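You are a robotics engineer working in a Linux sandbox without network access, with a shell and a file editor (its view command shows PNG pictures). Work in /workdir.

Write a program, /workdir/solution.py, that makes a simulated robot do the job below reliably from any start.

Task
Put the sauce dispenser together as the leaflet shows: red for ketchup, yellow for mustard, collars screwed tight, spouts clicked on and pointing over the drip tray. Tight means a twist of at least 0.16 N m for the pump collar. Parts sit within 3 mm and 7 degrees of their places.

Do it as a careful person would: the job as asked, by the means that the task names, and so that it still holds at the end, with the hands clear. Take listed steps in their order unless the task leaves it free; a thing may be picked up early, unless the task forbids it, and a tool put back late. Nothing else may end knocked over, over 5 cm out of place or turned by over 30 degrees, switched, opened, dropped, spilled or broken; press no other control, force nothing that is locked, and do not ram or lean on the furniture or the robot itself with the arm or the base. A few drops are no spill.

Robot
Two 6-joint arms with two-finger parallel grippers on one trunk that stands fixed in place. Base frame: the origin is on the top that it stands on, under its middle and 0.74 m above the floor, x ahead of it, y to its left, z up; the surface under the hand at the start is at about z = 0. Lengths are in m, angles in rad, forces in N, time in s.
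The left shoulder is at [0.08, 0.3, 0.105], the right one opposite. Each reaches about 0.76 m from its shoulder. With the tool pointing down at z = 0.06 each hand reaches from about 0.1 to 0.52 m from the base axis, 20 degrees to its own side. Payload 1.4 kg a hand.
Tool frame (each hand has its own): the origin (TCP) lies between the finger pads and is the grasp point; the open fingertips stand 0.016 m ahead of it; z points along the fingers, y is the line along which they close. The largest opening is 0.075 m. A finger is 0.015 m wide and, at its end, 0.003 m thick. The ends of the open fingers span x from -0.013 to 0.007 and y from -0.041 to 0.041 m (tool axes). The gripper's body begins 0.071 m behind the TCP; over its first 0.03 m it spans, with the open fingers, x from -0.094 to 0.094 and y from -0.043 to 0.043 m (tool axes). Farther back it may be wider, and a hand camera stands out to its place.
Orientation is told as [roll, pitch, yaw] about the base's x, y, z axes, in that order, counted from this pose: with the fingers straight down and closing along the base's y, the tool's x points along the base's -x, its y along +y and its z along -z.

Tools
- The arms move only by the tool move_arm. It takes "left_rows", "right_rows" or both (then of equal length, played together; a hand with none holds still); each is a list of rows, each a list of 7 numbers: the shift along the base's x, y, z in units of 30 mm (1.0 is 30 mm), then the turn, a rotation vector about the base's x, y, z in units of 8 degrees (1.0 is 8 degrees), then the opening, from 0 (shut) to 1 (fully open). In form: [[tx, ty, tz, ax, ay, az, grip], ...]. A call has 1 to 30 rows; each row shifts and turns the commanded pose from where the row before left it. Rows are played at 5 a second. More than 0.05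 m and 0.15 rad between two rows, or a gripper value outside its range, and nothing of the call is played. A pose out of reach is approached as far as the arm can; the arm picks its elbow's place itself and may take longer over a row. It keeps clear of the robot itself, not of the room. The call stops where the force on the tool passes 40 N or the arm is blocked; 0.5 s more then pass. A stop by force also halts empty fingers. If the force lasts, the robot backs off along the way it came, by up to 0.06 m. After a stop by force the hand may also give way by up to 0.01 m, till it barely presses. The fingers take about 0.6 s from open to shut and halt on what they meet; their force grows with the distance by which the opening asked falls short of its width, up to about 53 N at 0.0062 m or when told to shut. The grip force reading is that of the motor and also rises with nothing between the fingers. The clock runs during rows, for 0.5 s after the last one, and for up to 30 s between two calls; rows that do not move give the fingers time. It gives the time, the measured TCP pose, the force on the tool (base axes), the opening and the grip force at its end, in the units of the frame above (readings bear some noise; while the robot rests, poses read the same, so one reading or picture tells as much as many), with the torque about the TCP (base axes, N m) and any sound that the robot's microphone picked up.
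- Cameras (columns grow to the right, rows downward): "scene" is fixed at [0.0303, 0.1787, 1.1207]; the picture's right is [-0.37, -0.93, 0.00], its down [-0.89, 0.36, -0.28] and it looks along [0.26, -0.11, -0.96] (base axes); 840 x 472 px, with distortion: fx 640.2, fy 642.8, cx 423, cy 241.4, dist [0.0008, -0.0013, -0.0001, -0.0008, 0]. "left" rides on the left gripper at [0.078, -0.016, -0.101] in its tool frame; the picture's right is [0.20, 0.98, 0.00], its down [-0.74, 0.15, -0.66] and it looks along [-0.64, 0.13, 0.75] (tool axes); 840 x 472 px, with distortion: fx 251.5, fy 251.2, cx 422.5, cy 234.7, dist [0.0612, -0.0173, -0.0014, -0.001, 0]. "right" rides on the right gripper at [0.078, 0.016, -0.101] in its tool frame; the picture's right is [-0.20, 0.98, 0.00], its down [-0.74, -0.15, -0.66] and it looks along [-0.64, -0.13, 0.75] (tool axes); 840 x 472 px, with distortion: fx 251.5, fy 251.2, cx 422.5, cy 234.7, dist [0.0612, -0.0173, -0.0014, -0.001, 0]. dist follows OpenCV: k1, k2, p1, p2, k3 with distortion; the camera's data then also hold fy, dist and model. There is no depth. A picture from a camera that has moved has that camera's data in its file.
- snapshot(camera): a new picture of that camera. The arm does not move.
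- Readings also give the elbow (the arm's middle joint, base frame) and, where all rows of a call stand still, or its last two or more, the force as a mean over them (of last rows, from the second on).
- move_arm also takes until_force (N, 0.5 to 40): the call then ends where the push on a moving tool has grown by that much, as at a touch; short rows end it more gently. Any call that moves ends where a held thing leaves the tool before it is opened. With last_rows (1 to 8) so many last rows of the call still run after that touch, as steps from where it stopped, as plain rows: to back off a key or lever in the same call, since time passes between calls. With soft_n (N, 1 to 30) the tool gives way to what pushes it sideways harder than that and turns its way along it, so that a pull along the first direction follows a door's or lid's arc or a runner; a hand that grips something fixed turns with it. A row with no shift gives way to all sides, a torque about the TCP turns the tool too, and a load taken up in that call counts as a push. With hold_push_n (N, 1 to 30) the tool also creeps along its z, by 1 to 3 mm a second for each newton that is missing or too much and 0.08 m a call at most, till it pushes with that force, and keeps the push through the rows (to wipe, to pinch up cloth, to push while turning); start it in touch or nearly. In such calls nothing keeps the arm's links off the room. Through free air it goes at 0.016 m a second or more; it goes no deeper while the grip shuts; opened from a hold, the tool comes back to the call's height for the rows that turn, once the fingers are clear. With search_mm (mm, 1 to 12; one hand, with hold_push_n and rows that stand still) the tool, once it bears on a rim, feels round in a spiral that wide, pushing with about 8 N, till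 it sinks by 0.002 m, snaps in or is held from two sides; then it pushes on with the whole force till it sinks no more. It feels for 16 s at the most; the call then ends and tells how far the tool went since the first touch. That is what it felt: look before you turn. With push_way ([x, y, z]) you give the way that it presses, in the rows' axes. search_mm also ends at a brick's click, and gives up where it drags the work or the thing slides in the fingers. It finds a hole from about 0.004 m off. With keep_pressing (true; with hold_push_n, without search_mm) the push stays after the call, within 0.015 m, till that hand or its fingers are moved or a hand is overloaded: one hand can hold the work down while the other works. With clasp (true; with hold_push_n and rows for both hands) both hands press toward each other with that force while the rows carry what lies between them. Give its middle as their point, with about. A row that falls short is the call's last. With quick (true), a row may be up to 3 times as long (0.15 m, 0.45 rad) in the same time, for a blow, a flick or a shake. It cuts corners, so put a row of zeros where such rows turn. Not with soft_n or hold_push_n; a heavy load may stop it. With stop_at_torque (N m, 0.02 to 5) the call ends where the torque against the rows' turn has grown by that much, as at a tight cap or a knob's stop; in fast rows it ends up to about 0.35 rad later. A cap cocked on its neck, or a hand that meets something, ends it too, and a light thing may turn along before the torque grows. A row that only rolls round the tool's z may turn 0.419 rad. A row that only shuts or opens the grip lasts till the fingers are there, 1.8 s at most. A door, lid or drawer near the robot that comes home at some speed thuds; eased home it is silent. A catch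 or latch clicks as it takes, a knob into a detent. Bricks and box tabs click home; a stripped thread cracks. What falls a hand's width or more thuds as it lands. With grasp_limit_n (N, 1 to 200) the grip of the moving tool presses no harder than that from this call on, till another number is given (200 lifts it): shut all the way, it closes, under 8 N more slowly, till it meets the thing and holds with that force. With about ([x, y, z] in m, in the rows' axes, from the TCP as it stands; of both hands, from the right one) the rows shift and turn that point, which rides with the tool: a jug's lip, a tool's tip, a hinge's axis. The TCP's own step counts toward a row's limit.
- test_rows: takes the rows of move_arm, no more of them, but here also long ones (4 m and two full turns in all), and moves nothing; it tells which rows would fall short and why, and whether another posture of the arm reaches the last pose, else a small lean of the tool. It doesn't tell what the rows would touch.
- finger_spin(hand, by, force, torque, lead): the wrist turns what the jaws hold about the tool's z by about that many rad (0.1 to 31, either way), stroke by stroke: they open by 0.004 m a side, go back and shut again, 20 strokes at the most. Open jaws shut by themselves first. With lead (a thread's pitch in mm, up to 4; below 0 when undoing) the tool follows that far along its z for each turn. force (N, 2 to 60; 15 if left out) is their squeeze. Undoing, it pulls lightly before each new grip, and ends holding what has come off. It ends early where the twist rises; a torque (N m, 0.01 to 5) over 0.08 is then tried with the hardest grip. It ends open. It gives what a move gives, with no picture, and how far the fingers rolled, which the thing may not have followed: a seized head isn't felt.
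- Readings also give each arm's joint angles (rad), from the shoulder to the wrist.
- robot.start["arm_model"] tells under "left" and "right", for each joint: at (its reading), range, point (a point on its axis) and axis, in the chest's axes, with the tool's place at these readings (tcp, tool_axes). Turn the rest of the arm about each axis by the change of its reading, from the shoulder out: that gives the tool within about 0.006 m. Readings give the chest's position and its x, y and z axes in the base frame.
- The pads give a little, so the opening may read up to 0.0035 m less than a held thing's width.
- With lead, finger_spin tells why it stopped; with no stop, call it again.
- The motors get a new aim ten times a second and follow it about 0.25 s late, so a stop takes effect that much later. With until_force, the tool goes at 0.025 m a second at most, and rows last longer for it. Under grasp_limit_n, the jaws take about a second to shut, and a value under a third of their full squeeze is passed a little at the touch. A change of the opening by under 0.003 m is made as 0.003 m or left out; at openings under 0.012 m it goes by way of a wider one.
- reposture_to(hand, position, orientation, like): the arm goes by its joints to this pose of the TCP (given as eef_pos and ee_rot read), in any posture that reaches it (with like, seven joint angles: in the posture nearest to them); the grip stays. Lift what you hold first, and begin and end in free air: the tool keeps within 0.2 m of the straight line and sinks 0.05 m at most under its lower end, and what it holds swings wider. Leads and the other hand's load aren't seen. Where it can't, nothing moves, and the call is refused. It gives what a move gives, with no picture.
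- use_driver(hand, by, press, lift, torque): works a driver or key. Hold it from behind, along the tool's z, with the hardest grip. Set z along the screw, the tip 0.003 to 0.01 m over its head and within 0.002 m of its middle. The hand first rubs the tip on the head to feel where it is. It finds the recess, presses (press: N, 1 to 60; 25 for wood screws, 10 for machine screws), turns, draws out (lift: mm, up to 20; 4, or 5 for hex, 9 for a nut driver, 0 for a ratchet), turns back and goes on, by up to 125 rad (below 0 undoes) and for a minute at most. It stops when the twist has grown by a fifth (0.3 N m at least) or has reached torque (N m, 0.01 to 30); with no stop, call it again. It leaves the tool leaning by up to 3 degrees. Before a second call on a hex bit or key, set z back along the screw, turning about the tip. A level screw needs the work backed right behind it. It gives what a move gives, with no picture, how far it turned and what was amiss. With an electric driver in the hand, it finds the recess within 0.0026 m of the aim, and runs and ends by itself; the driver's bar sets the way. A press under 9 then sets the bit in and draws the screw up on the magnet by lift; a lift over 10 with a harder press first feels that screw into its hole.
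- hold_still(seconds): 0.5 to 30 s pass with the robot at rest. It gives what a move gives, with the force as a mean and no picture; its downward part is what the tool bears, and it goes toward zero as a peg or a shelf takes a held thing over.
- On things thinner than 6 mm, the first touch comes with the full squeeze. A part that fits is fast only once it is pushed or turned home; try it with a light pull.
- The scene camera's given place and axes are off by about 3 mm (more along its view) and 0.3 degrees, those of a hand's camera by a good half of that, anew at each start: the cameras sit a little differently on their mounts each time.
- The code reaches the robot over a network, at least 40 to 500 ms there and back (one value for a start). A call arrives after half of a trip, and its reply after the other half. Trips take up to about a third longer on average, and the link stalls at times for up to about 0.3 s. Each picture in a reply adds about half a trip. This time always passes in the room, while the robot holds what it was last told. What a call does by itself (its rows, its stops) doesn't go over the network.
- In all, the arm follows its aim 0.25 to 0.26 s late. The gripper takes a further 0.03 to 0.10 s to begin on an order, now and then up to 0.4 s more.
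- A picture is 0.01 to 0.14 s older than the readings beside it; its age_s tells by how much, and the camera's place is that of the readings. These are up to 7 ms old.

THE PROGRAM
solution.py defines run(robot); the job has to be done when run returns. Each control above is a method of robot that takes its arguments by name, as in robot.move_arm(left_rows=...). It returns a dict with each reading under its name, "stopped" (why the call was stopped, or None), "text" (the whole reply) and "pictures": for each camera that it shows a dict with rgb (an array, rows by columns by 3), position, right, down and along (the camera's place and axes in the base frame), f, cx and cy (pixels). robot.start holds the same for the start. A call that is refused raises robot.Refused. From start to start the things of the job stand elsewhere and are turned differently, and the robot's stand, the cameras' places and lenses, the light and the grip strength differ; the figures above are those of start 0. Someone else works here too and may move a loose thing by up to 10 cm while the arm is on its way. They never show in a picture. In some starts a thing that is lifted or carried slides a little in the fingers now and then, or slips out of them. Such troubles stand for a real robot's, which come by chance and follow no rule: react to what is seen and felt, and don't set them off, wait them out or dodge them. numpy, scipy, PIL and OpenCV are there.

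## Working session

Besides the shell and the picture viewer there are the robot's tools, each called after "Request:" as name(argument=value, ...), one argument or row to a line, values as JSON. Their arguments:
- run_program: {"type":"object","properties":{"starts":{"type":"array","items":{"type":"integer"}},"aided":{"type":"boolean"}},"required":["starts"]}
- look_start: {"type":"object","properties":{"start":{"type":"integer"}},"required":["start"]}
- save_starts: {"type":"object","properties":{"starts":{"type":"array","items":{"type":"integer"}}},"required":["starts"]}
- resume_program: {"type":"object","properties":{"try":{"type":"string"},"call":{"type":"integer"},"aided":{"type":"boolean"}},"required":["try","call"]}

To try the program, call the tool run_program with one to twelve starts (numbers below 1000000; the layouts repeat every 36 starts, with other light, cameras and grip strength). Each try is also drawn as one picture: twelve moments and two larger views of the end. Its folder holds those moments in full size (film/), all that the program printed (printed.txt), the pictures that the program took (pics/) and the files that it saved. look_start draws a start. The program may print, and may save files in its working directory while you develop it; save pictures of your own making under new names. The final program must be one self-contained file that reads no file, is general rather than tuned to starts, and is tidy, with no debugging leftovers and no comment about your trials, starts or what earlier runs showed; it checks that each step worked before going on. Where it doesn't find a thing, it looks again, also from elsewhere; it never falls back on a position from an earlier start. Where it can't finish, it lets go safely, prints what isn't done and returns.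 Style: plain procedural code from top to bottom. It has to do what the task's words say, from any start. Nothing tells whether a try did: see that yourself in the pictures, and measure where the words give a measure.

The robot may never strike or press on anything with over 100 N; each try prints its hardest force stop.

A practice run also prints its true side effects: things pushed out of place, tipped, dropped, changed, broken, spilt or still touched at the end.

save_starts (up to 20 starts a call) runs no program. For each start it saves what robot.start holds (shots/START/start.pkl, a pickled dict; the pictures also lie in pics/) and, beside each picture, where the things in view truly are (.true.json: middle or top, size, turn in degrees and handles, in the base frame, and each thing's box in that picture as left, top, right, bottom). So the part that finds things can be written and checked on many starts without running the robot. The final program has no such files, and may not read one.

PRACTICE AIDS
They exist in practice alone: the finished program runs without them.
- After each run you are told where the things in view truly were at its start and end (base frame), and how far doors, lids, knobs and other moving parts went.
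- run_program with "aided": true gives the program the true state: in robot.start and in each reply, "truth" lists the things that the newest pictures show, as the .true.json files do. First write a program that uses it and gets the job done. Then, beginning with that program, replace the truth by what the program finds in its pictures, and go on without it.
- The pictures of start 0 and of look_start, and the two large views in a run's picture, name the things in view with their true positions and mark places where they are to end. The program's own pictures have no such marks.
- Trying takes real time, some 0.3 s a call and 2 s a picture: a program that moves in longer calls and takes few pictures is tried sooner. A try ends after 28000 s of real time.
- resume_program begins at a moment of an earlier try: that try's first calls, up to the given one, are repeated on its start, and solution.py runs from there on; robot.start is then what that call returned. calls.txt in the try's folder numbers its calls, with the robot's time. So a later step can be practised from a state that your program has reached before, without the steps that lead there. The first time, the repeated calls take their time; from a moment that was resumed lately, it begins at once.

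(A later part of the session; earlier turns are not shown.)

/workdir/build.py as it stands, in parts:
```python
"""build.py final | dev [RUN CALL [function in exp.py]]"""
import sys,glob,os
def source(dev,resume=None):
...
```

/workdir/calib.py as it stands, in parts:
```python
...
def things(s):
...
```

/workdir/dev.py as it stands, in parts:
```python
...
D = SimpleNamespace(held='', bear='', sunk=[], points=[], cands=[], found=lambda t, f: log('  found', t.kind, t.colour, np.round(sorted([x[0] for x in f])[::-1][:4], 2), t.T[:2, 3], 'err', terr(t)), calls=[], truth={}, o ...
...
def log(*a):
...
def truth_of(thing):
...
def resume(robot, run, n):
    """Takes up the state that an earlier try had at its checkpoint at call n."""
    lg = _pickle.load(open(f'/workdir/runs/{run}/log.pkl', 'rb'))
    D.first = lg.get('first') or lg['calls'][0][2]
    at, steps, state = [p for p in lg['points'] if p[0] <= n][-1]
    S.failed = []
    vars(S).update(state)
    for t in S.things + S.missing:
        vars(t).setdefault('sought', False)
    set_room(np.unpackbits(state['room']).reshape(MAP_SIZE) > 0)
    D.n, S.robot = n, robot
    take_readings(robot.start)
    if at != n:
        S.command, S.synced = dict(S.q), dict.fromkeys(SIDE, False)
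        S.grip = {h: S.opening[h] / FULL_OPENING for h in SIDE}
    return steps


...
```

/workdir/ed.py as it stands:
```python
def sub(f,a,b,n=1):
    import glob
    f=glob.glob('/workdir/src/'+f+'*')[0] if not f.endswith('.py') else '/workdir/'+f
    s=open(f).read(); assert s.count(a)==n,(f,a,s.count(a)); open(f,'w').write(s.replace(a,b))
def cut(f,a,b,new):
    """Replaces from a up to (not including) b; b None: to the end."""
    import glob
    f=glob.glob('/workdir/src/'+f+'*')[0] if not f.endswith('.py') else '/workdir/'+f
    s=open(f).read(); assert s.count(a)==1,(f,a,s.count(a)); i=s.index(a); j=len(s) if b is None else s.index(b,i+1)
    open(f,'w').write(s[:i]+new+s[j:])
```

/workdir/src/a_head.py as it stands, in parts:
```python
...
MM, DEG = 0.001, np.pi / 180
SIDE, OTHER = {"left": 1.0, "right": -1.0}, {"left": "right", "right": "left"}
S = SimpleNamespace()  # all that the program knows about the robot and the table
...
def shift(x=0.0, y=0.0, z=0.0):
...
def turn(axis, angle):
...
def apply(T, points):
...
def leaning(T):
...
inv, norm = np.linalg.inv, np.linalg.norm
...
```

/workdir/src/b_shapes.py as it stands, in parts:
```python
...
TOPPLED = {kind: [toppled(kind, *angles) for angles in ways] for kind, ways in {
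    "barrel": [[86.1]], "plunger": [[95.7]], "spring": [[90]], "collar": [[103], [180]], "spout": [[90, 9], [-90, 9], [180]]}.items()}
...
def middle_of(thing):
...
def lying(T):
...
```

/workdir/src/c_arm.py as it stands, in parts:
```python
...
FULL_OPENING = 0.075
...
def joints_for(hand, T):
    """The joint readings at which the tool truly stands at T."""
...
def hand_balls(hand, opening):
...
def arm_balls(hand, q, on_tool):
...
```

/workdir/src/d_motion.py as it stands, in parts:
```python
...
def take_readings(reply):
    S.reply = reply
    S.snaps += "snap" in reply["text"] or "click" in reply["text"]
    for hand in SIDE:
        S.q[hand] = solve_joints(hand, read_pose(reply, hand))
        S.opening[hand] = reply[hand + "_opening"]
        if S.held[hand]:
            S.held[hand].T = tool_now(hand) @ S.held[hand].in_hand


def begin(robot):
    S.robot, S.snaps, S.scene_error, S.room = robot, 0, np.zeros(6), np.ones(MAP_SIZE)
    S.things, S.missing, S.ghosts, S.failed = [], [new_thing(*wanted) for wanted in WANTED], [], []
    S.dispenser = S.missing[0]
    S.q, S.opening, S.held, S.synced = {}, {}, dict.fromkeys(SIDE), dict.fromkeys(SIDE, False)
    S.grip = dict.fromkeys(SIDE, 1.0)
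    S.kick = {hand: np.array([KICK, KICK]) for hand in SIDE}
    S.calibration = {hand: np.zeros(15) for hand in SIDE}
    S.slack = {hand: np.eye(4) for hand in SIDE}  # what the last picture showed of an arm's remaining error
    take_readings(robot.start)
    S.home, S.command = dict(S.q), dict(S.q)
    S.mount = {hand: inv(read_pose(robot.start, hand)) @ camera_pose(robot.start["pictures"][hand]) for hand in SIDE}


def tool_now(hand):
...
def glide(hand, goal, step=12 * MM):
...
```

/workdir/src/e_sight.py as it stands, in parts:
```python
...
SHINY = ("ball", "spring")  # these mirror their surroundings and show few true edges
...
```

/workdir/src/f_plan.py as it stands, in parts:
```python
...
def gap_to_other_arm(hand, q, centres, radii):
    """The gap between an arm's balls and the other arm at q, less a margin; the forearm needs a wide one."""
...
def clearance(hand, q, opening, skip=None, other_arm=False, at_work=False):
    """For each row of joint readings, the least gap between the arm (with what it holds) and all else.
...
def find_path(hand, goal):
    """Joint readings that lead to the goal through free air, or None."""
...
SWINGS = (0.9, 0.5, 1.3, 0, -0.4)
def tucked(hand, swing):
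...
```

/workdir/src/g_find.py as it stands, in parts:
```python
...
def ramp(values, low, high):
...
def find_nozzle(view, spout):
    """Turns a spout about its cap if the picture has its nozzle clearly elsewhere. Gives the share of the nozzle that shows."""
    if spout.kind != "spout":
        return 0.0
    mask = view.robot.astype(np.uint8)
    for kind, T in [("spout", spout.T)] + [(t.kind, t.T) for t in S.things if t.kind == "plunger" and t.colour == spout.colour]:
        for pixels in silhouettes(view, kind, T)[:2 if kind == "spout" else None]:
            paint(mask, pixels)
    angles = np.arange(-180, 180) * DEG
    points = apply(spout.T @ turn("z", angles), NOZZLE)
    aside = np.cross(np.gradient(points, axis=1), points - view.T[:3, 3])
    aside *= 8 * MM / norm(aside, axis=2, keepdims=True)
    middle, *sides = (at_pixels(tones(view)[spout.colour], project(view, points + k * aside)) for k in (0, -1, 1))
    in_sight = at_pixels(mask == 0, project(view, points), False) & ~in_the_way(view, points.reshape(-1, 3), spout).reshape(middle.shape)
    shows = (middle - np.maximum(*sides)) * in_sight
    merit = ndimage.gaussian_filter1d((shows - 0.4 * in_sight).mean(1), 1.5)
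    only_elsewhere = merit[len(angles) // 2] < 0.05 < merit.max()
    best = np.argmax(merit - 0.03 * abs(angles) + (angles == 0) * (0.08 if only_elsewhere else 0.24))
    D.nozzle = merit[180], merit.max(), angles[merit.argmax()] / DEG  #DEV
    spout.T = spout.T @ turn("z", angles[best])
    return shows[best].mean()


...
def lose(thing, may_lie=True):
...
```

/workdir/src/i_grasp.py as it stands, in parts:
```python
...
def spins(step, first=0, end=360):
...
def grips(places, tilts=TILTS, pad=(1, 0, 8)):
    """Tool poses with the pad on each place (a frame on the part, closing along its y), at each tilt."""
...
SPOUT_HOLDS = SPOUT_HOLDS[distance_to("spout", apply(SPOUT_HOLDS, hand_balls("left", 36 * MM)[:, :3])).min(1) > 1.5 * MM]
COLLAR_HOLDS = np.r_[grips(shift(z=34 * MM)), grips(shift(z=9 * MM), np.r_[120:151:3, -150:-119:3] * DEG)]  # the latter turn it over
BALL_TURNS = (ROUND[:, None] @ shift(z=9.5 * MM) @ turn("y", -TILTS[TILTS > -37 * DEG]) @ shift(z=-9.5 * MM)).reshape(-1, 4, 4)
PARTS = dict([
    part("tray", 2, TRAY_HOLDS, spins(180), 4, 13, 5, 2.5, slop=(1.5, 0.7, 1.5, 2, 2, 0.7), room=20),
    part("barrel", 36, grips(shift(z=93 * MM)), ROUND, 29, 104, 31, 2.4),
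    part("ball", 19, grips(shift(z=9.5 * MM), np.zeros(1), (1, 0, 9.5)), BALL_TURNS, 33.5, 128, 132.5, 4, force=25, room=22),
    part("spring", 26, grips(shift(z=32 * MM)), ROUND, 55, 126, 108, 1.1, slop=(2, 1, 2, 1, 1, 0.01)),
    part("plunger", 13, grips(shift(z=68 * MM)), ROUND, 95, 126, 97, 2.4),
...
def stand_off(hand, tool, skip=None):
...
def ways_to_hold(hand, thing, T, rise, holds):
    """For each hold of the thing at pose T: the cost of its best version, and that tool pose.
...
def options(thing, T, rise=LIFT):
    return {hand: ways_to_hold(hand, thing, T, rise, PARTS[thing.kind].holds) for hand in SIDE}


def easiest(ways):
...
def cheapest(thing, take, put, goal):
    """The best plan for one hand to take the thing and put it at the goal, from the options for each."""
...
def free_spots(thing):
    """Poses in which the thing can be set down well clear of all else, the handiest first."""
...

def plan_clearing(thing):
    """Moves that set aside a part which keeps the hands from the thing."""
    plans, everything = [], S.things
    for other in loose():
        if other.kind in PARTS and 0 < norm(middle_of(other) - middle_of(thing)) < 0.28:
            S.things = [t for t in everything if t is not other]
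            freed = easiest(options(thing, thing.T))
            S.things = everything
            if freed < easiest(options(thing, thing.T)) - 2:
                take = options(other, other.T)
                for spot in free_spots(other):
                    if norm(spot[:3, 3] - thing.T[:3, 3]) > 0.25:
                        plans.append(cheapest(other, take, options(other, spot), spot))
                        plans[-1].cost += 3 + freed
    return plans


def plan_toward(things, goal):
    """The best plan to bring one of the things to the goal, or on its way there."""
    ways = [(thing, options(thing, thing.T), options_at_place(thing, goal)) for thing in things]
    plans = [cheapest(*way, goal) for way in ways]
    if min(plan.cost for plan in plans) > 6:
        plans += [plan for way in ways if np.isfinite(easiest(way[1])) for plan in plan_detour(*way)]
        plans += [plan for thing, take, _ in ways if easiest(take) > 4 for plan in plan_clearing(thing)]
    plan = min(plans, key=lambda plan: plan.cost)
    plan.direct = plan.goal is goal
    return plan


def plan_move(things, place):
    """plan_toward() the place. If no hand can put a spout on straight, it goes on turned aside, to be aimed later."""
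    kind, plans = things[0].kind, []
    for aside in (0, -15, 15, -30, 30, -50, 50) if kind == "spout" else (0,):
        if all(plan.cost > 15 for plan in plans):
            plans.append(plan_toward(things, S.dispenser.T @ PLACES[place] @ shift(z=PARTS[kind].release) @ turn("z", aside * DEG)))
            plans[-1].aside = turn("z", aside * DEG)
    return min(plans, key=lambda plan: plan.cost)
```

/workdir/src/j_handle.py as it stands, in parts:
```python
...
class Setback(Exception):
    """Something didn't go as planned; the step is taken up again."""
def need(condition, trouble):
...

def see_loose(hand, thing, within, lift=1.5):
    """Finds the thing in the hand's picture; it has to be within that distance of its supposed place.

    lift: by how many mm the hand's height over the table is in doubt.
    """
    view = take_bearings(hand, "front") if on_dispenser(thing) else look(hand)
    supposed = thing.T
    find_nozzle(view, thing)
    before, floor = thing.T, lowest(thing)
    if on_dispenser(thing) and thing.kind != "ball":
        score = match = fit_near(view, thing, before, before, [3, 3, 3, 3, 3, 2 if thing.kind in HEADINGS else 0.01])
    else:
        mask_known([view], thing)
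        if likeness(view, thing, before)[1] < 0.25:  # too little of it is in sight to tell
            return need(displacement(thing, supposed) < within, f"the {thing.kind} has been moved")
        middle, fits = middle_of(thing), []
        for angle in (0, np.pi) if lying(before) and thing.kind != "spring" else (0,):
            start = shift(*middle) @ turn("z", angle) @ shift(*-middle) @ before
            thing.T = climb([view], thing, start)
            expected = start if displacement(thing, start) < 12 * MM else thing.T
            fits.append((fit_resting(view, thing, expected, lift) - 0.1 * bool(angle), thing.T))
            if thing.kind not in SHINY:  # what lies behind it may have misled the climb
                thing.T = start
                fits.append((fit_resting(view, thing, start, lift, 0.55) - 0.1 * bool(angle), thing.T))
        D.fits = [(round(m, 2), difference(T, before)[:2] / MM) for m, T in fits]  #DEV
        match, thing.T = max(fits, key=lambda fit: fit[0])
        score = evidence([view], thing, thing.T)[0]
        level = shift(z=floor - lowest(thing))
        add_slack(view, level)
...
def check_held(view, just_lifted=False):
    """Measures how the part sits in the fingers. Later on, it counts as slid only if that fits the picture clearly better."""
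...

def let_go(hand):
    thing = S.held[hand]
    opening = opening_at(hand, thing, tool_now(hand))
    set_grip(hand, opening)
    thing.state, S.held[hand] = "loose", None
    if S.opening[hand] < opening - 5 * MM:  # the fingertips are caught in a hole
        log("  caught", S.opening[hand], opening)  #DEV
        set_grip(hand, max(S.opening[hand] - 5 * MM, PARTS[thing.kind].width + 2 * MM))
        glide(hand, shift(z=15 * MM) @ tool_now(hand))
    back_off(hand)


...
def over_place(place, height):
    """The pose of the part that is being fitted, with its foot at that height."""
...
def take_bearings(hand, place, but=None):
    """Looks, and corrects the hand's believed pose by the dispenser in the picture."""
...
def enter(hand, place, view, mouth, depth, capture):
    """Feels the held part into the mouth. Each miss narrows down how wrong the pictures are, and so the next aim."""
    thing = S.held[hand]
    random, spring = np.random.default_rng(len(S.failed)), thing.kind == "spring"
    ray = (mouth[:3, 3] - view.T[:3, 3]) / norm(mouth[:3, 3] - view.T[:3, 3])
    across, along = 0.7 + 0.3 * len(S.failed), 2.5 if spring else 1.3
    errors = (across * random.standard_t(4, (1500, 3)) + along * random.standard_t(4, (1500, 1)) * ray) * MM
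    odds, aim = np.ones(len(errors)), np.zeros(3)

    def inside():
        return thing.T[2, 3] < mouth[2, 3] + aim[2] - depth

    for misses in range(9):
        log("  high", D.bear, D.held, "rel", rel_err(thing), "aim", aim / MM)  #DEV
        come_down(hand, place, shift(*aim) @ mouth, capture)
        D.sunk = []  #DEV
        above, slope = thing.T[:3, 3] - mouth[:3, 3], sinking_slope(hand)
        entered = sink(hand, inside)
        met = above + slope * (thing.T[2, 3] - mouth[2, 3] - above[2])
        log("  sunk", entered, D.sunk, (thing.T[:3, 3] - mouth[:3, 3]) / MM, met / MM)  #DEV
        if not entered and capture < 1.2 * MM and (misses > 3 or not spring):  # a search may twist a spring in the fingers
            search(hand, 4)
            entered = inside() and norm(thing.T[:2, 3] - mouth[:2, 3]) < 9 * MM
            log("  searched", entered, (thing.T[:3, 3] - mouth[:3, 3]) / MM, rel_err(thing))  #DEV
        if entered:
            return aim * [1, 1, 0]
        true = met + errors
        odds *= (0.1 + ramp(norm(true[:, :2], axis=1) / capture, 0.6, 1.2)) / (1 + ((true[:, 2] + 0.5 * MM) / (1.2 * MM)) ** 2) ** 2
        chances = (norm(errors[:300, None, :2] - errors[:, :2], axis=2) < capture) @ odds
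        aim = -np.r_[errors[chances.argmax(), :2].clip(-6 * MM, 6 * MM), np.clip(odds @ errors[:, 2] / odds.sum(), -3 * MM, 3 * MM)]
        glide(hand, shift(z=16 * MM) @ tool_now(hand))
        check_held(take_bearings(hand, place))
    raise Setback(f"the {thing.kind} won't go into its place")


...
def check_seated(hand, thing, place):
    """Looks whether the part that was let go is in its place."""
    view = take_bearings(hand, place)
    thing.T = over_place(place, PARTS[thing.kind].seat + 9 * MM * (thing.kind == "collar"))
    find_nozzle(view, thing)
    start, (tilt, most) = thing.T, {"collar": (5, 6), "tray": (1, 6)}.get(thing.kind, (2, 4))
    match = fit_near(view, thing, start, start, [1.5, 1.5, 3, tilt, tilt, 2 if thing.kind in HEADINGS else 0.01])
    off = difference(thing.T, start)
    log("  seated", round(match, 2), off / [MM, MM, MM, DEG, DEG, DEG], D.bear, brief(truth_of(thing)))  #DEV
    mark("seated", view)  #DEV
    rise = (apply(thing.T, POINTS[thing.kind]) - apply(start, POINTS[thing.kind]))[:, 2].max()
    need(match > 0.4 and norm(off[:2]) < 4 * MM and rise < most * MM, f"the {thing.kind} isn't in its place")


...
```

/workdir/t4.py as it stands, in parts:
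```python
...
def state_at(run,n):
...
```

```bash
cd /workdir && cat > e.py <<'EOF'
from ed import *
sub('i_', '''COLLAR_HOLDS = np.r_[''', '''BESIDE_NOZZLE = shift(z=7.5 * MM) @ turn("z", np.array([20, 160, 195, 345]) * DEG)
RIGHTING_HOLDS = np.r_[grips(BESIDE_NOZZLE[:2], np.array([-39, -42, -129, -132]) * DEG, (1, 0, 11)),  # for a toppled spout
                       grips(BESIDE_NOZZLE[2:], np.array([132, 135, 138]) * DEG, (1, 0, 11)),
                       grips(shift(z=9 * MM) @ spins(180, 90), np.arange(150, 211, 15) * DEG)]
COLLAR_HOLDS = np.r_[''')
sub('i_', '''    return {hand: ways_to_hold(hand, thing, T, rise, PARTS[thing.kind].holds) for hand in SIDE}
''', '''    holds = RIGHTING_HOLDS if thing.kind == "spout" and lying(thing.T) else PARTS[thing.kind].holds
    return {hand: ways_to_hold(hand, thing, T, rise, holds) for hand in SIDE}
''')
sub('i_', '''def plan_clearing(thing):''', '''def plan_righting(spout):
    """Moves that stand a toppled spout up, or that lay it on its side so that a hand can do that next."""
    take, plans = options(spout, spout.T), []
    for spot in free_spots(spout):
        there = options(spout, spot)
        standing_up = min(cost[RIGHTING_HOLDS[:, 2, 2] < 0].min() for cost, _ in there.values())
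        plans.append(cheapest(spout, take, there, spot))
        plans[-1].cost += lying(spot) * (10 + min(standing_up, 15 + 3 * leaning(spot)))
    return plans


def plan_clearing(thing):''')
sub('i_', '''    plans = [cheapest(*way, goal) for way in ways]
    if min(plan.cost for plan in plans) > 6:
''', '''    plans = [cheapest(*way, goal) for way in ways]
    if things[0].kind == "spout" and lying(things[0].T):
        plans = plan_righting(things[0]) + (plan_clearing(things[0]) if easiest(ways[0][1]) > 10 else []) or plans
    elif min(plan.cost for plan in plans) > 6:
''')
sub('i_', '''    for aside in (0, -15, 15, -30, 30, -50, 50) if kind == "spout" else (0,):''', '''    for aside in (0, -15, 15, -30, 30, -50, 50) if kind == "spout" and not lying(things[0].T) else (0,):''')
sub('j_', '''def see_loose(''', '''def look_alikes(thing):
    """Other poses that the thing may truly have, if it was seen from afar after a fall."""
    if thing.kind == "spout" and thing.may_lie:
        present, *others = sorted([np.eye(4), *TOPPLED["spout"]], key=lambda rest: -rest[2, :3] @ thing.T[2, :3])
        return [thing.T @ inv(present) @ rest for rest in others]
    middle = shift(*middle_of(thing))
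    return [middle @ turn("z", np.pi) @ inv(middle) @ thing.T] if lying(thing.T) and thing.kind != "spring" else []


def see_loose(''')
sub('j_', '''        middle, fits = middle_of(thing), []
        for angle in (0, np.pi) if lying(before) and thing.kind != "spring" else (0,):
            start = shift(*middle) @ turn("z", angle) @ shift(*-middle) @ before
''', '''        fits = []
        for start, handicap in [(before, 0)] + [(other, 0.1) for other in look_alikes(thing)]:
''')
sub('j_', "- 0.1 * bool(angle), thing.T))", "- handicap, thing.T))", 2)
sub('g_', '''    if spout.kind != "spout":
        return 0.0''', '''    if spout.kind != "spout" or abs(spout.T[2, 2]) < 0.5:
        return 0.0''')
# entering
cut('j_', '''    errors = (across * random.standard_t''', '''    def inside():''', '''    errors = (across * random.standard_t(4, (6000, 3)) + along * random.standard_t(4, (6000, 1)) * ray) * MM
    odds, aim = np.ones(len(errors)), np.zeros(3)

''')
sub('j_', '''    for misses in range(9):
        log("  high"''', '''    for misses in range(7 if spring else 9):
        log("  high"''')
sub('j_', '''(misses > 3 or not spring):  # a search may twist a spring in the fingers''', '''(misses == 6 or not spring):  # a search may twist a spring in the fingers''')
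cut('j_', '''        odds *= (0.1 + ramp(''', '''        glide(hand, shift(z=16 * MM) @ tool_now(hand))
        check_held(take_bearings(hand, place))
    raise Setback(f"the {thing.kind} won't''', '''        odds *= 0.1 + ramp(norm(true[:, :2], axis=1) / capture, 0.6, 1.2)
        weights = odds / (1 + (true[:, 2] / (0.9 * MM)) ** 2) ** 3
        likely = random.choice(errors, 400, p=weights / weights.sum())
        chances = (norm(likely[:, None, :2] - likely[:, :2], axis=2) < capture).sum(1)
        aim = -np.r_[likely[chances.argmax(), :2], likely[:, 2].mean()].clip(-6 * MM, 6 * MM)
''')
sub('j_', '''    need(match > 0.4 and norm(off[:2]) < 4 * MM and rise < most * MM,''', '''    need(match > 0.5 and norm(off[:2]) < 4 * MM and -8 * MM < rise < most * MM,''')
sub('d_', '''    S.snaps += "snap" in reply["text"] or "click" in reply["text"]
''', '''    S.snaps += "snap" in reply["text"] or "click" in reply["text"]
    S.thuds += "thud" in reply["text"]
''')
sub('d_', "S.robot, S.snaps, S.scene_error, S.room = robot, 0, np", "S.robot, S.snaps, S.thuds, S.scene_error, S.room = robot, 0, 0, np")
sub('dev.py', "    S.failed = []\n    vars(S)", "    S.failed, S.thuds = [], 0\n    vars(S)")
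EOF
python3 e.py; grep -n "thud" runs/04*/dbg.txt | wc -l; python3 - <<'EOF'
import glob,re,os,collections
C=collections.Counter()
for d in sorted(glob.glob('/workdir/runs/0[234]*_start*')):
    if not os.path.exists(d+'/dbg.txt') or int(os.path.basename(d)[:3])<28: continue
    kind=None
    for l in open(d+'/dbg.txt'):
        if 'PICK' in l: kind=l.split()[3]
        if 'thud' in l:
            C[kind]+=1
            if kind!='ball': print(os.path.basename(d),kind,l[:80].strip())
print(C)
EOF
```

```text
21
041_start97 spring [530 781s]   NOTE move_arm None heard: thud
Counter({'ball': 39, 'spring': 1})
```

```bash
cd /workdir && cat > e.py <<'EOF'
from ed import *
sub('j_', '''    need(match > 0.5 and norm(off[:2]) < 4 * MM and -8 * MM < rise < most * MM, f"the {thing.kind} isn't in its place")''',
 '''    sunk = off[2] < -4 * MM and thing.kind != "tray"
    need(match > 0.5 and norm(off[:2]) < 4 * MM and rise < most * MM and not sunk, f"the {thing.kind} isn't in its place")''')
sub('j_', '''    let_go(hand)
    if thing.kind in SHINY:
        thing.T = over_place(place, how.seat)
''', '''    thuds = S.thuds
    let_go(hand)
    if thing.kind == "spring" and S.thuds > thuds:  # its short drop into the barrel is silent
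        lose(thing)
        raise Setback("the spring fell beside the barrel")
    if thing.kind in SHINY:
        thing.T = over_place(place, how.seat)
''')
EOF
python3 e.py; cat > t.py <<'EOF'
from t4 import *
import sys,time
np.set_printoptions(precision=1,suppress=True,linewidth=200)
def test(run,n):
    v,lg=state_at(run,n)
    t=min((t for t in S.things if t.kind=='spout' and t.state=='loose'),key=lambda t:norm(middle_of(t)-apply(v.T,np.array([0,0,.13]))))
    t.may_lie=True
    globals()['look']=show.look=lambda hand:v
    show.mark=lambda *a:None; show.log=lambda *a:None
    t0=time.time()
    try: see_loose(v.camera,t,.02); r='ok'
    except Setback as e: r=str(e)
    print(run,n,r,round(leaning(t.T)/DEG),truth_of(t)['tilt'],[f[0] for f in D.fits],round(time.time()-t0,1))
for n in (956,960,992,998,1022,1027,1052,1057,1082,1086): test('041_start79',n)
for run in ('041_start65','041_start66','041_start67','041_start68','041_start69','041_start100','041_start59'):
    L=open(f'runs/{run}/dbg.txt').read().splitlines()
    for l in [l for l in L if 'loose spout' in l][:4]: test(run,int(l[1:].split()[0]))
EOF
python3 t.py
```

```text
041_start79 956 ok 0 0 [np.float64(0.76), np.float64(0.76), np.float64(0.25), np.float64(0.3), np.float64(0.29), np.float64(0.32), np.float64(0.29), np.float64(0.5)] 1.1
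041_start79 960 ok 0 0 [np.float64(0.73), np.float64(0.73), np.float64(0.12), np.float64(0.2), np.float64(0.3), np.float64(0.3), np.float64(0.12), np.float64(0.43)] 1.1
041_start79 992 the spout has been moved 180 180 [np.float64(0.59), np.float64(0.59), np.float64(0.2), np.float64(0.25), np.float64(0.24), np.float64(0.27), np.float64(0.85), np.float64(0.86)] 0.8
041_start79 998 the spout has been moved 180 180 [np.float64(0.56), np.float64(0.59), np.float64(0.29), np.float64(0.3), np.float64(0.2), np.float64(0.28), np.float64(0.84), np.float64(0.83)] 0.7
041_start79 1022 the spout has been moved 180 180 [np.float64(0.47), np.float64(0.46), np.float64(0.21), np.float64(0.14), np.float64(0.09), np.float64(0.17), np.float64(0.73), np.float64(0.53)] 0.9
041_start79 1027 the spout has been moved 180 180 [np.float64(0.39), np.float64(0.44), np.float64(0.08), np.float64(0.18), np.float64(0.15), np.float64(0.23), np.float64(0.69), np.float64(0.69)] 1.4
041_start79 1052 the spout has been moved 180 180 [np.float64(0.32), np.float64(0.52), np.float64(0.16), np.float64(0.23), np.float64(0.19), np.float64(0.36), np.float64(0.65), np.float64(0.63)] 1.3
041_start79 1057 ok 0 180 [np.float64(0.44), np.float64(0.46), np.float64(0.08), np.float64(0.12), np.float64(0.1), np.float64(0.12), np.float64(0.14), np.float64(0.29)] 1.2
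041_start79 1082 the spout has been moved 180 180 [np.float64(0.47), np.float64(0.48), np.float64(0.04), np.float64(0.28), np.float64(0.12), np.float64(0.16), np.float64(0.71), np.float64(0.48)] 1.1
041_start79 1086 ok 0 180 [np.float64(0.24), np.float64(0.47), np.float64(0.11), np.float64(0.16), np.float64(0.17), np.float64(0.13), np.float64(0.36), np.float64(0.43)] 1.6
041_start65 746 ok 0 0 [np.float64(0.79), np.float64(0.79), np.float64(0.19), np.float64(0.39), np.float64(0.42), np.float64(0.44), np.float64(0.51), np.float64(0.5)] 0.7
041_start65 749 ok 0 0 [np.float64(0.74), np.float64(0.74), np.float64(0.32), np.float64(0.43), np.float64(0.29), np.float64(0.41), np.float64(0.35), np.float64(0.49)] 0.9
041_start65 794 ok 0 0 [np.float64(0.7), np.float64(0.7), np.float64(0.23), np.float64(0.2), np.float64(0.18), np.float64(0.2), np.float64(0.3), np.float64(0.49)] 1.1
041_start65 797 ok 0 0 [np.float64(0.68), np.float64(0.68), np.float64(0.14), np.float64(0.15), np.float64(0.12), np.float64(0.21), np.float64(0.16), np.float64(0.37)] 1.1
041_start66 797 ok 0 0 [np.float64(0.72), np.float64(0.72), np.float64(0.22), np.float64(0.2), np.float64(0.3), np.float64(0.28), np.float64(0.29), np.float64(0.42)] 1.0
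041_start66 800 ok 0 0 [np.float64(0.73), np.float64(0.73), np.float64(-0.01), np.float64(0.17), np.float64(0.23), np.float64(0.25), np.float64(0.1), np.float64(0.24)] 1.0
041_start66 837 ok 0 0 [np.float64(0.95), np.float64(0.95), np.float64(0.12), np.float64(0.22), np.float64(0.29), np.float64(0.28), np.float64(0.39), np.float64(0.53)] 0.9
041_start66 840 ok 0 0 [np.float64(0.96), np.float64(0.96), np.float64(0.11), np.float64(0.19), np.float64(0.2), np.float64(0.22), np.float64(0.44), np.float64(0.54)] 0.9
041_start67 770 ok 0 0 [np.float64(0.7), np.float64(0.7), np.float64(0.22), np.float64(0.22), np.float64(0.24), np.float64(0.28), np.float64(0.32), np.float64(0.33)] 1.0
041_start67 774 ok 0 0 [np.float64(0.68), np.float64(0.68), np.float64(0.13), np.float64(0.18), np.float64(0.24), np.float64(0.27), np.float64(0.14), np.float64(0.33)] 1.1
041_start67 821 ok 0 0 [np.float64(0.76), np.float64(0.76), np.float64(0.27), np.float64(0.31), np.float64(0.33), np.float64(0.33), np.float64(0.52), np.float64(0.52)] 0.6
041_start67 824 ok 0 0 [np.float64(0.75), np.float64(0.74), np.float64(0.28), np.float64(0.46), np.float64(0.4), np.float64(0.49), np.float64(0.34), np.float64(0.45)] 0.6
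041_start68 1058 ok 0 0 [np.float64(0.76), np.float64(0.76), np.float64(0.26), np.float64(0.29), np.float64(0.31), np.float64(0.36), np.float64(0.45), np.float64(0.51)] 0.9
041_start68 1061 ok 0 0 [np.float64(0.75), np.float64(0.75), np.float64(0.19), np.float64(0.24), np.float64(0.11), np.float64(0.37), np.float64(0.27), np.float64(0.44)] 0.9
041_start68 1099 ok 0 0 [np.float64(0.76), np.float64(0.76), np.float64(0.22), np.float64(0.22), np.float64(0.1), np.float64(0.27), np.float64(0.5), np.float64(0.49)] 0.7
041_start68 1103 ok 0 0 [np.float64(0.76), np.float64(0.78), np.float64(0.32), np.float64(0.4), np.float64(0.33), np.float64(0.25), np.float64(0.34), np.float64(0.46)] 0.9
041_start69 857 ok 0 0 [np.float64(0.56), np.float64(0.59), np.float64(0.2), np.float64(0.28), np.float64(0.32), np.float64(0.35), np.float64(0.25), np.float64(0.32)] 1.3
041_start69 872 ok 0 0 [np.float64(0.73), np.float64(0.73), np.float64(0.26), np.float64(0.32), np.float64(0.25), np.float64(0.46), np.float64(0.6), np.float64(0.59)] 0.7
041_start69 877 ok 0 0 [np.float64(0.69), np.float64(0.69), np.float64(0.26), np.float64(0.31), np.float64(0.25), np.float64(0.32), np.float64(0.49), np.float64(0.49)] 0.7
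041_start69 902 ok 0 0 [np.float64(0.66), np.float64(0.66), np.float64(0.23), np.float64(0.24), np.float64(0.2), np.float64(0.23), np.float64(0.26), np.float64(0.33)] 1.1
041_start100 992 ok 0 0 [np.float64(0.49), np.float64(0.6), np.float64(0.17), np.float64(0.25), np.float64(0.2), np.float64(0.27), np.float64(0.25), np.float64(0.32)] 0.9
041_start100 996 ok 0 0 [np.float64(0.53), np.float64(0.51), np.float64(0.12), np.float64(0.09), np.float64(0.16), np.float64(0.15), np.float64(0.25), np.float64(0.3)] 1.2
041_start100 1068 ok 0 0 [np.float64(0.72), np.float64(0.72), np.float64(0.21), np.float64(0.25), np.float64(0.1), np.float64(0.18), np.float64(0.27), np.float64(0.25)] 1.1
041_start100 1072 ok 0 0 [np.float64(0.7), np.float64(0.7), np.float64(0.23), np.float64(0.23), np.float64(0.15), np.float64(0.21), np.float64(0.12), np.float64(0.23)] 1.2
041_start59 854 ok 0 0 [np.float64(0.76), np.float64(0.76), np.float64(0.2), np.float64(0.35), np.float64(0.28), np.float64(0.26), np.float64(0.3), np.float64(0.44)] 1.1
041_start59 857 ok 0 0 [np.float64(0.68), np.float64(0.68), np.float64(0.26), np.float64(0.27), np.float64(0.25), np.float64(0.35), np.float64(0.22), np.float64(0.45)] 1.0
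041_start59 905 ok 0 0 [np.float64(0.88), np.float64(0.88), np.float64(0.18), np.float64(0.32), np.float64(0.23), np.float64(0.36), np.float64(0.27), np.float64(0.39)] 0.9
041_start59 909 ok 0 0 [np.float64(0.82), np.float64(0.81), np.float64(0.18), np.float64(0.28), np.float64(0.25), np.float64(0.31), np.float64(0.33), np.float64(0.45)] 0.9
```

```bash
cd /workdir && python3 build.py dev 041_start79 967 && sed -n 965,970p runs/041_start79/calls.txt | cut -c1-120; cat exp.py
```

```text
2713 lines
965 1523.7 s snapshot
966 1533.3 s move_arm
967 1534.8 s move_arm
968 1535.7 s reposture_to
969 1537.5 s move_arm
970 1537.7 s snapshot


def few(steps, n=2):
    for _ in range(n):
        if carry_out(*steps[0]):
            steps.pop(0)
            checkpoint(steps)
    print('left', len(steps))


def one(steps):
    few(steps, 1)
```

Request:
resume_program(
  try="041_start79",
  call=967,
  aided=true,
)

```text
start 79: the program ran to its end; ended at 1547 s after 21 calls; force stops 0; side effects: none; picture: runs/042_start79/film.png
truly, at the start (base frame, m): sauce dispenser middle [0.333, 0.298, 0.052], turned 9.0 degrees; drip tray middle [0.779, 0.31, 0.011], turned -37.0 degrees; pump barrel middle [0.614, 0.352, 0.049], turned -150.0 degrees; valve ball middle [0.272, -0.183, 0.01], turned -46.0 degrees; pump spring middle [0.46, 0.172, 0.02], turned -87.0 degrees; pump plunger middle [0.554, 0.076, 0.04], turned -136.0 degrees; pump barrel middle [0.232, -0.246, 0.049], turned -28.0 degrees; valve ball middle [0.438, -0.054, 0.01], turned -57.0 degrees; pump spring middle [0.267, 0.066, 0.02], turned -13.0 degrees; pump plunger middle [0.559, 0.191, 0.04], turned 92.0 degrees; pump collar middle [0.631, 0.502, 0.02], turned 103.0 degrees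; pump spout middle [0.437, 0.512, 0.015], turned -148.0 degrees; pump collar middle [0.469, 0.017, 0.02], turned 129.0 degrees; pump spout middle [0.149, -0.038, 0.015], turned -39.0 degrees; ball rest middle [0.297, -0.099, 0.007], turned -135.0 degrees; yellow mustard refill middle [0.233, -0.516, 0.13], turned -130.0 degrees
truly, at the end (base frame, m): sauce dispenser middle [0.333, 0.298, 0.052], turned 9.0 degrees; drip tray middle [0.342, 0.248, 0.015], turned -170.0 degrees; pump barrel middle [0.269, 0.32, 0.078], turned -141.0 degrees; pump spring middle [0.387, 0.339, 0.075], turned -59.0 degrees; pump plunger middle [0.269, 0.32, 0.135], turned -87.0 degrees; valve ball middle [0.386, 0.338, 0.043], turned -41.0 degrees; pump plunger middle [0.387, 0.338, 0.135], turned 108.0 degrees; pump collar middle [0.387, 0.339, 0.112], turned 106.0 degrees; pump spout middle [0.42, 0.193, 0.015], turned -42.0 degrees; pump collar middle [0.268, 0.32, 0.112], turned -169.0 degrees; pump spout middle [0.149, -0.038, 0.015], turned -39.0 degrees; yellow mustard refill middle [0.233, -0.516, 0.13], turned -130.0 degrees; ball rest middle [0.297, -0.099, 0.007], turned -135.0 degrees
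Setback: 1.0013333333333334 is not a number from 0 to 1
Setback: 1.0013333333333334 is not a number from 0 to 1
Setback: 1.0013333333333334 is not a number from 0 to 1
Setback: 1.0013333333333334 is not a number from 0 to 1
Setback: 1.0013333333333334 is not a number from 0 to 1
Setback: 1.0013333333333334 is not a number from 0 to 1
Setback: 1.0013333333333334 is not a number from 0 to 1
Setback: 1.0013333333333334 is not a number from 0 to 1
left [('spout', 'red'), ('spout', 'yellow')]
```

```bash
cd /workdir && sed -i 's|S.grip = {h: S.opening\[h\] / FULL_OPENING for h in SIDE}|S.grip = {h: min(1, S.opening[h] / FULL_OPENING) for h in SIDE}|' dev.py && python3 build.py dev 041_start79 967 && grep -n "def set_grip" -A12 src/d_motion.py
```

```text
2713 lines
162:def set_grip(hand, opening, force=200):
163-    S.grip[hand] = float(np.clip(opening / FULL_OPENING, 0, 1))
164-    take_readings(S.robot.move_arm(**{hand + "_rows": [[0.0] * 6 + [S.grip[hand]]] * 2}, grasp_limit_n=force))
165-
```

Request:
resume_program(
  try="041_start79",
  call=967,
  aided=true,
)

```text
start 79: the program ran to its end; ended at 2141 s after 375 calls; force stops 0; side effects: none; picture: runs/043_start79/film.png
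truly, at the start (base frame, m): sauce dispenser middle [0.333, 0.298, 0.052], turned 9.0 degrees; drip tray middle [0.779, 0.31, 0.011], turned -37.0 degrees; pump barrel middle [0.614, 0.352, 0.049], turned -150.0 degrees; valve ball middle [0.272, -0.183, 0.01], turned -46.0 degrees; pump spring middle [0.46, 0.172, 0.02], turned -87.0 degrees; pump plunger middle [0.554, 0.076, 0.04], turned -136.0 degrees; pump barrel middle [0.232, -0.246, 0.049], turned -28.0 degrees; valve ball middle [0.438, -0.054, 0.01], turned -57.0 degrees; pump spring middle [0.267, 0.066, 0.02], turned -13.0 degrees; pump plunger middle [0.559, 0.191, 0.04], turned 92.0 degrees; pump collar middle [0.631, 0.502, 0.02], turned 103.0 degrees; pump spout middle [0.437, 0.512, 0.015], turned -148.0 degrees; pump collar middle [0.469, 0.017, 0.02], turned 129.0 degrees; pump spout middle [0.149, -0.038, 0.015], turned -39.0 degrees; ball rest middle [0.297, -0.099, 0.007], turned -135.0 degrees; yellow mustard refill middle [0.233, -0.516, 0.13], turned -130.0 degrees
truly, at the end (base frame, m): sauce dispenser middle [0.333, 0.298, 0.052], turned 9.0 degrees; drip tray middle [0.342, 0.248, 0.015], turned -170.0 degrees; pump plunger middle [0.269, 0.319, 0.135], turned -74.0 degrees; pump plunger middle [0.387, 0.339, 0.135], turned 107.0 degrees; pump collar middle [0.387, 0.339, 0.112], turned 106.0 degrees; pump spout middle [0.275, 0.283, 0.177], turned 8.0 degrees; pump collar middle [0.268, 0.32, 0.112], turned -169.0 degrees; pump spout middle [0.393, 0.304, 0.178], turned 10.0 degrees; yellow mustard refill middle [0.233, -0.516, 0.13], turned -130.0 degrees; ball rest middle [0.297, -0.099, 0.007], turned -135.0 degrees
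Setback: no free way for the arm
Setback: no free way for the arm
Setback: the spout slipped out of the fingers
Setback: the spout is no longer where it was
left []
```

```bash
cd /workdir && cut -c1-200 runs/043_start79/dbg.txt | grep -v "refit\|  miss\|press\|high\|lined\|sunk" | head -60
```

```text
[968 1535s]   lost spout red 0.0 1.0 [0.454 0.483]
[987 1558s]   found spout red [1.5  1.45 1.44 1.43] [0.395 0.167] err [-2.5 -0.7 -0.   0.8]
[987 1558s] PICK spout left 35.41 tilt 0 0 at [0.395 0.167] to [0.28 0.12 0.03] lying
[991 1570s]   loose spout 0.64 0.96 [-1.901  0.443  0.   ] err [-4.2 -0.5  0.   0.1]
[994 1574s]   loose spout 0.65 0.97 [ 0.148 -0.391  0.   ] err [-4.  -0.9  0.   0. ]
[998 1580s]   lifted 32.9 held 0.66 0.97 [-0.735  0.593 -0.135 -0.188  0.096 -0.879] err [-3.8 -1.2  0.4  0.2]
[1009 1594s]   set down [35.6, 32.3, 29.4, 28.3, 28.2, 28.1] [0.276 0.122 0.03 ]
[1012 1597s] PICK spout left 13.61 tilt 42 48 at [0.276 0.121] to [0.288 0.053 0.017] lying
[1015 1606s]   loose spout 0.63 0.97 [-4.193 -1.189  0.   ] err [-7.5 -4.5  0.  -0.8]
[1019 1612s]   loose spout 0.63 0.91 [0.933 0.905 0.   ] err [-6.5 -3.4 -0.  -0.5]
[1023 1617s]   lifted 32.2 held 0.30 0.96 [-0.135 -1.499 -0.027 -0.538  0.518 -0.003] err [-6.3 -3.4  0.6 -0.5]
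[1032 1633s]   set down [28.8, 27.5, 27.4, 27.4] [0.285 0.054 0.021]
[1035 1636s] PICK spout right 2.08 tilt 52 39 at [0.285 0.054] to [ 0.28 -0.24  0.  ] lying
[1041 1654s]   loose spout 0.58 0.77 [ 7.173 10.263 -0.   ] err [-0.8  3.4  0.7  0. ]
[1045 1659s]   loose spout 0.53 0.85 [-2.092 -1.858 -0.   ] err [-3.6  1.1  0.7 -1.4]
[1049 1664s]   lifted 32.2 held 0.64 0.85 [ 0.083 -0.569 -0.435 -1.378 -0.238 -0.427] err [-3.8  1.6  0.3  9.1]
[1061 1688s]   set down [22.3, 19.1, 16.0, 15.7, 15.6] [ 0.276 -0.239  0.001]
[1064 1691s] PICK spout left 2.08 tilt 36 36 at [ 0.273 -0.238] to [0.267 0.321 0.164] 
[1067 1707s] SETBACK no free way for the arm
[1068 1707s] PICK spout left 4.44 tilt 36 36 at [ 0.273 -0.238] to [0.267 0.321 0.164] 
[1069 1718s] SETBACK no free way for the arm
[1070 1718s] PICK spout right 5.63 tilt 6 6 at [ 0.273 -0.238] to [0.28 0.04 0.  ] 
[1074 1742s]   loose spout 0.69 0.77 [ 4.309 -2.549  0.   ] err [-2.2 -0.4  0.   0.6]
[1078 1748s]   loose spout 0.71 0.73 [-0.118 -0.293  0.   ] err [-2.4 -0.7  0.   0.6]
[1081 1751s]   NOTE move_arm stopped in row 5 (right hand): the held thing left the tool; the commanded pose is now the measured one stopped in row 5 (right hand): the held thing left the tool; the co
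[1081 1752s] SETBACK the spout slipped out of the fingers
[1103 1781s]   found spout red [1.41 1.41 1.41 1.41] [ 0.291 -0.246] err [-1.7 -2.7 -0.   0.2]
[1103 1781s] PICK spout right 5.66 tilt 6 6 at [ 0.291 -0.246] to [0.2  0.08 0.  ] 
[1107 1807s]   loose spout 0.68 0.6 [-0.407  1.406  0.   ] err [-2.1 -1.4 -0.   0.4]
[1110 1811s]   loose spout 0.68 0.8 [ 0.007  0.879 -0.   ] err [-2.1 -0.6 -0.   0.4]
[1114 1817s]   lifted 32.6 held 0.69 0.74 [ 0.416 -0.063 -0.441 -0.463  0.481  0.21 ] err [-1.8 -0.1 -0.1  0.6]
[1126 1834s]   set down [32.9, 26.9, 25.7, 24.8, 22.0, 22.0, 21.8] [0.198 0.076 0.001]
[1129 1838s] PICK spout left 3.59 tilt 27 27 at [0.198 0.076] to [0.267 0.321 0.164] 
[1134 1859s]   loose spout 0.7 0.72 [ 0.163 -5.827  0.   ] err [-3.8 -6.3 -0.  -1. ]
[1138 1865s]   loose spout 0.7 0.69 [-0.022 -0.317  0.   ] err [-3.8 -6.6 -0.  -1.1]
[1146 1875s]   lifted 32.2 held 0.34 0.72 [ 0.82  -0.962  0.071 -0.767 -0.058 -0.183] err [-3.5 -5.7 -0.3 -0.4]
[1176 1909s]   lowered [-1.939  0.096  1.052] [-0.7, 0.6, -0.8]
[1180 1913s]   NOTE move_arm None heard: snap
[1183 1918s]   leant [-0.94   2.24   0.615 -2.731  0.391  0.113] [0.5, -1.9, 2.8]
[1186 1921s]   seated 0.7 [ 0.098 -0.125  0.179 -0.221 -0.203  0.415] bear 0.82 [-0.39   2.452  0.3    0.452  0.104 -0.052] ('pump spout', [0.266, 0.285, 0.178], -5.0, 0, [0.163, 0.193])
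[1188 1924s]   aim scene True -13.1 ('pump spout', [0.266, 0.285, 0.178], -5.0, 0, [0.163, 0.193]) ('sauce dispenser', [0.333, 0.298, 0.052], 9.0, 0, [0.0, 0.104])
[1188 1924s] TURN right 3.56 60 13.1 13
[1206 1950s]   turned [ 0.997  0.962  6.666  0.89  -0.386 -0.495] [-1.8, -6.0, -3.4] [0.09, -0.07, 0.01]
[1206 1950s]   leant [ 1.179  1.243  6.776  0.89  -0.386 -0.495] [-1.8, -6.0, -3.4]
[1210 1958s]   aim scene True 0.1 ('pump spout', [0.275, 0.283, 0.177], 8.0, 2, [0.16, 0.194]) ('sauce dispenser', [0.333, 0.298, 0.052], 9.0, 0, [0.0, 0.104])
[1210 1958s] DONE spout red
[1211 1958s] PICK spout left 3.47 tilt 39 39 at [ 0.17 -0.01] to [0.385 0.34  0.164] 
[1215 1967s]   loose spout -0.06 0.19 [-8.921 15.112  0.   ] err [ 17.4 -36.6  -0.   20.9]
[1215 1967s] SETBACK the spout is no longer where it was
[1237 1996s]   found spout yellow [1.12 1.02 1.01 1.  ] [0.149 0.028] err [-3.9 -6.1  0.   0.5]
[1237 1996s] PICK spout left 3.91 tilt 9 9 at [0.149 0.028] to [0.16 0.08 0.  ] 
[1241 2015s]   loose spout 0.64 0.77 [1.31 4.26 0.  ] err [-2.7 -1.7  0.   0.2]
[1244 2020s]   loose spout 0.67 0.75 [-1.287 -0.619  0.   ] err [-4.  -2.3  0.   0. ]
[1249 2026s]   lifted 32.4 held 0.53 0.76 [-0.14   0.875 -0.265 -0.051 -0.009  0.548] err [-3.4 -1.3  0.1 -0.3]
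[1261 2043s]   set down [30.0, 28.1, 27.1, 25.6, 24.1, 24.0, 23.9] [0.158 0.082 0.002]
[1264 2046s] PICK spout left 1.97 tilt 30 30 at [0.157 0.082] to [0.385 0.34  0.164] 
[1267 2051s]   loose spout 0.61 0.87 [0.912 2.455 0.   ] err [-2.3 -0.9  0.   0.3]
[1270 2055s]   loose spout 0.62 0.92 [-1.124 -0.89   0.   ] err [-3.4 -1.7  0.   0.1]
[1274 2060s]   lifted 32.9 held 0.49 0.87 [-1.099  0.758 -0.25  -0.306  0.333  0.303] err [-3.  -1.7  0.7 -0.5]
[1324 2117s]   lowered [-0.214 -0.296 -0.75 ] [-0.5, 1.5, -0.3]
```

```bash
cd /workdir && sed -n 76,151p src/f_plan.py; sed -n 1060,1072p runs/043_start79/calls.txt | cut -c1-80
```

```text
def drop_risk(hand, q):
    """A part is best carried low, and well within reach."""
    place = tool_at(hand, q)[:, :3, 3] - base_of(hand)
    return 5 * place[:, 2] + 10 * np.maximum(norm(place[:, :2], axis=1) - 0.45, 0)


def find_path(hand, goal):
    """Joint readings that lead to the goal through free air, or None."""
    start = S.q[hand]
    ends = np.array([start, goal])
    places, gaps = tool_at(hand, ends)[:, :3, 3], clearance(hand, ends, S.opening[hand], other_arm=True)
    gaps[1] = max(gaps[1], -4 * MM)
    outs, ins = ways_out(hand, start), ways_out(hand, goal)
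    costs = norm(outs - start, axis=1)[:, None] + norm(outs[:, None] - ins, axis=2) + norm(ins - goal, axis=1)
    if S.held[hand]:
        costs += drop_risk(hand, outs)[:, None] + drop_risk(hand, ins)
    pairs = [(outs[k // len(ins)], ins[k % len(ins)]) for k in np.argsort(costs, axis=None)]
    for margin in (30 * MM, 15 * MM, 6 * MM, 2 * MM):
        checked = {}

        def free(a, b):
            key = a.tobytes() + b.tobytes()
            if key not in checked:
                path = leg(a, b)
                away = norm(tool_at(hand, path)[:, None, :3, 3] - places, axis=2)
                needed = np.minimum(margin, (gaps - 3 * MM + away * margin / 0.12).min(1))
                checked[key] = (clearance(hand, path, S.opening[hand], other_arm=True) >= needed).all()
            return checked[key]

        for a, b in pairs:
            if free(start, a) and free(b, goal) and free(a, b):
                return [a, b, goal]
    return None


def travel(hand, goal):
    """Takes the arm to the given joint readings, round what is in the way; gently if it carries something."""
    resync(hand)
    corners_of_path = find_path(hand, goal) if joint_room(goal) > -0.03 else None
    if corners_of_path is None:
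        return False
    path, before = [], S.q[hand]
    for q in corners_of_path:
        if norm(q - before) > 1e-6:
            count = len(leg(before, q)) // 2 + 2 if S.held[hand] else 2
            path += [before + (q - before) * share for share in (*np.linspace(0.06, 0.94, count), 1)]
            before = q
    arrived = not path or follow(hand, path)
    S.synced[hand] = False  # the command drifts in long, fast moves
    return arrived


SWINGS = (0.9, 0.5, 1.3, 0, -0.4)


def tucked(hand, swing):
    return TUCKED + [swing * SIDE[hand], 0, 0, 0, 0, 0]


def park(hand, swings=SWINGS):
    """Folds the arm up, out of the other one's and the scene camera's way."""
    for swing in swings:
        goal = tucked(hand, swing)
        if abs(S.q[hand] - goal).max() < 0.1:
            return True
        if clearance(hand, goal[None], S.opening[hand], other_arm=True)[0] > 30 * MM and travel(hand, goal):
            return True
    return False


def make_way(hand, *tools):
    """Parks the other arm where it leaves this one room for the given tool poses."""
    other, balls = OTHER[hand], arm_balls(hand, joints_for(hand, np.array(tools)), hand_balls(hand, FULL_OPENING))
    park(other, sorted(SWINGS + (1.7,), key=lambda swing: -min(gap_to_other_arm(hand, tucked(other, swing), *balls).min(), 45 * MM)))
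1060 1686.8 s move_arm
1061 1687.8 s move_arm
1062 1689.1 s move_arm
1063 1691.1 s move_arm
1064 1691.2 s snapshot
1065 1705.2 s move_arm
1066 1706.2 s move_arm
1067 1707.2 s reposture_to
1068 1707.6 s snapshot
1069 1718.2 s move_arm
1070 1718.7 s snapshot
1071 1738.2 s move_arm
1072 1739.1 s reposture_to
```

```bash
cd /workdir && cat > t.py <<'EOF'
from t4 import *
np.set_printoptions(precision=2,suppress=True,linewidth=200)
run='043_start79'
v,lg=state_at(run,1049)
S.held={h:None for h in SIDE}
t=[t for t in S.things if t.state=='held'][0]; t.state='loose'
for c in lg['calls']:
    if c[0]==1067 or (isinstance(c[2],dict) and abs(c[2]['time']-1707.2)<.1): take_readings(c[2]); print(S.q)
S.slack={h:np.eye(4) for h in SIDE}
for yaw in range(0,360,45):
    t.T=shift(.273,-.238,0)@turn('z',yaw*DEG)
    p=plan_move([t],'red')
    if p.direct and p.hand=='left':
        so=stand_off('left',p.take,t); q=joints_for('left',so)
        print(yaw,round(p.cost,2),q,clearance('left',q[None],.064,other_arm=True)/MM,clearance('left',q[None],.064)/MM,find_path('left',q) is not None)
        balls=arm_balls('left',joints_for('left',np.array([p.take,p.put])),hand_balls('left',FULL_OPENING))
        print([ (s,round(gap_to_other_arm('left',tucked('right',s),*balls).min()/MM)) for s in SWINGS+(1.7,)])
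EOF
python3 t.py
```

```text
Traceback (most recent call last):
  File "/workdir/t.py", line 4, in <module>
    v,lg=state_at(run,1049)
         ~~~~~~~~^^^^^^^^^^
  File "/workdir/t4.py", line 5, in state_at
    st=[p for p in lg['points'] if p[0]<=n][-1][2]; set_room(np.unpackbits(st['room']).reshape(MAP_SIZE)>0)
       ~~~~~~~~~~~~~~~~~~~~~~~~~~~~~~~~~~~~^^^^
IndexError: list index out of range
```

```bash
cd /workdir && sed -i "s/st=\[p for p in lg\['points'\] if p\[0\]<=n\]\[-1\]\[2\]/st=([p for p in lg['points'] if p[0]<=n] or lg['points'][:1])[-1][2]/" t4.py && python3 t.py
```

```text
Traceback (most recent call last):
  File "/workdir/t.py", line 8, in <module>
    if c[0]==1067 or (isinstance(c[2],dict) and abs(c[2]['time']-1707.2)<.1): take_readings(c[2]); print(S.q)
                                                    ~~~~^^^^^^^^
KeyError: 'time'
```

```bash
cd /workdir && cat t5.py; sed -i "s/if c\[0\]==1067 or (isinstance(c\[2\],dict) and abs(c\[2\]\['time'\]-1707.2)<.1)/if isinstance(c[2],dict) and abs(c[2].get('time',0)-1707.2)<.1/" t.py && python3 t.py
```

```text
from show import *
import sys
run,hand,a,b=sys.argv[1],sys.argv[2],int(sys.argv[3]),int(sys.argv[4])
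lg=logof(run); m=[m for m in lg['views'] if m['n']<=b][-1]; v=restore(run,lg,m); S.held=dict.fromkeys(SIDE)
k=0
for c in lg['calls'][1:]:
    if not isinstance(c[2],dict): continue
    k+=1
    if a<=k<=b and 'left_ee_rot' in c[2]:
        take_readings(c[2]); print(k,c[0],len(c[1].get(hand+'_rows',[])),c[2]['time'],(tool_now(hand)[:3,3]/MM).round(1),round(np.arccos(-tool_now(hand)[2,2])/DEG),S.q[hand],c[2][hand+'_opening'],c[2][hand+'_force'])
{'left': array([ 0.9 , -0.76,  1.75,  1.19, -0.01, -0.01]), 'right': array([-0.01, -0.76,  1.76,  1.2 ,  0.02, -0.01])}
180 3.57 [-1.01  0.93  0.86  0.91 -0.64 -0.95] [18.4] [18.4] True
[(0.9, 103), (0.5, 90), (1.3, 90), (0, 29), (-0.4, -3), (1.7, 35)]
225 1.98 [-1.15  0.82  0.98  0.77 -0.15 -0.3 ] [6.1] [21.98] True
[(0.9, 70), (0.5, 52), (1.3, 50), (0, 0), (-0.4, -50), (1.7, -10)]
270 2.45 [-1.29  0.81  1.02  0.75  0.36  0.48] [-12.12] [10.08] False
[(0.9, 55), (0.5, 38), (1.3, 10), (0, -6), (-0.4, -66), (1.7, -47)]
```

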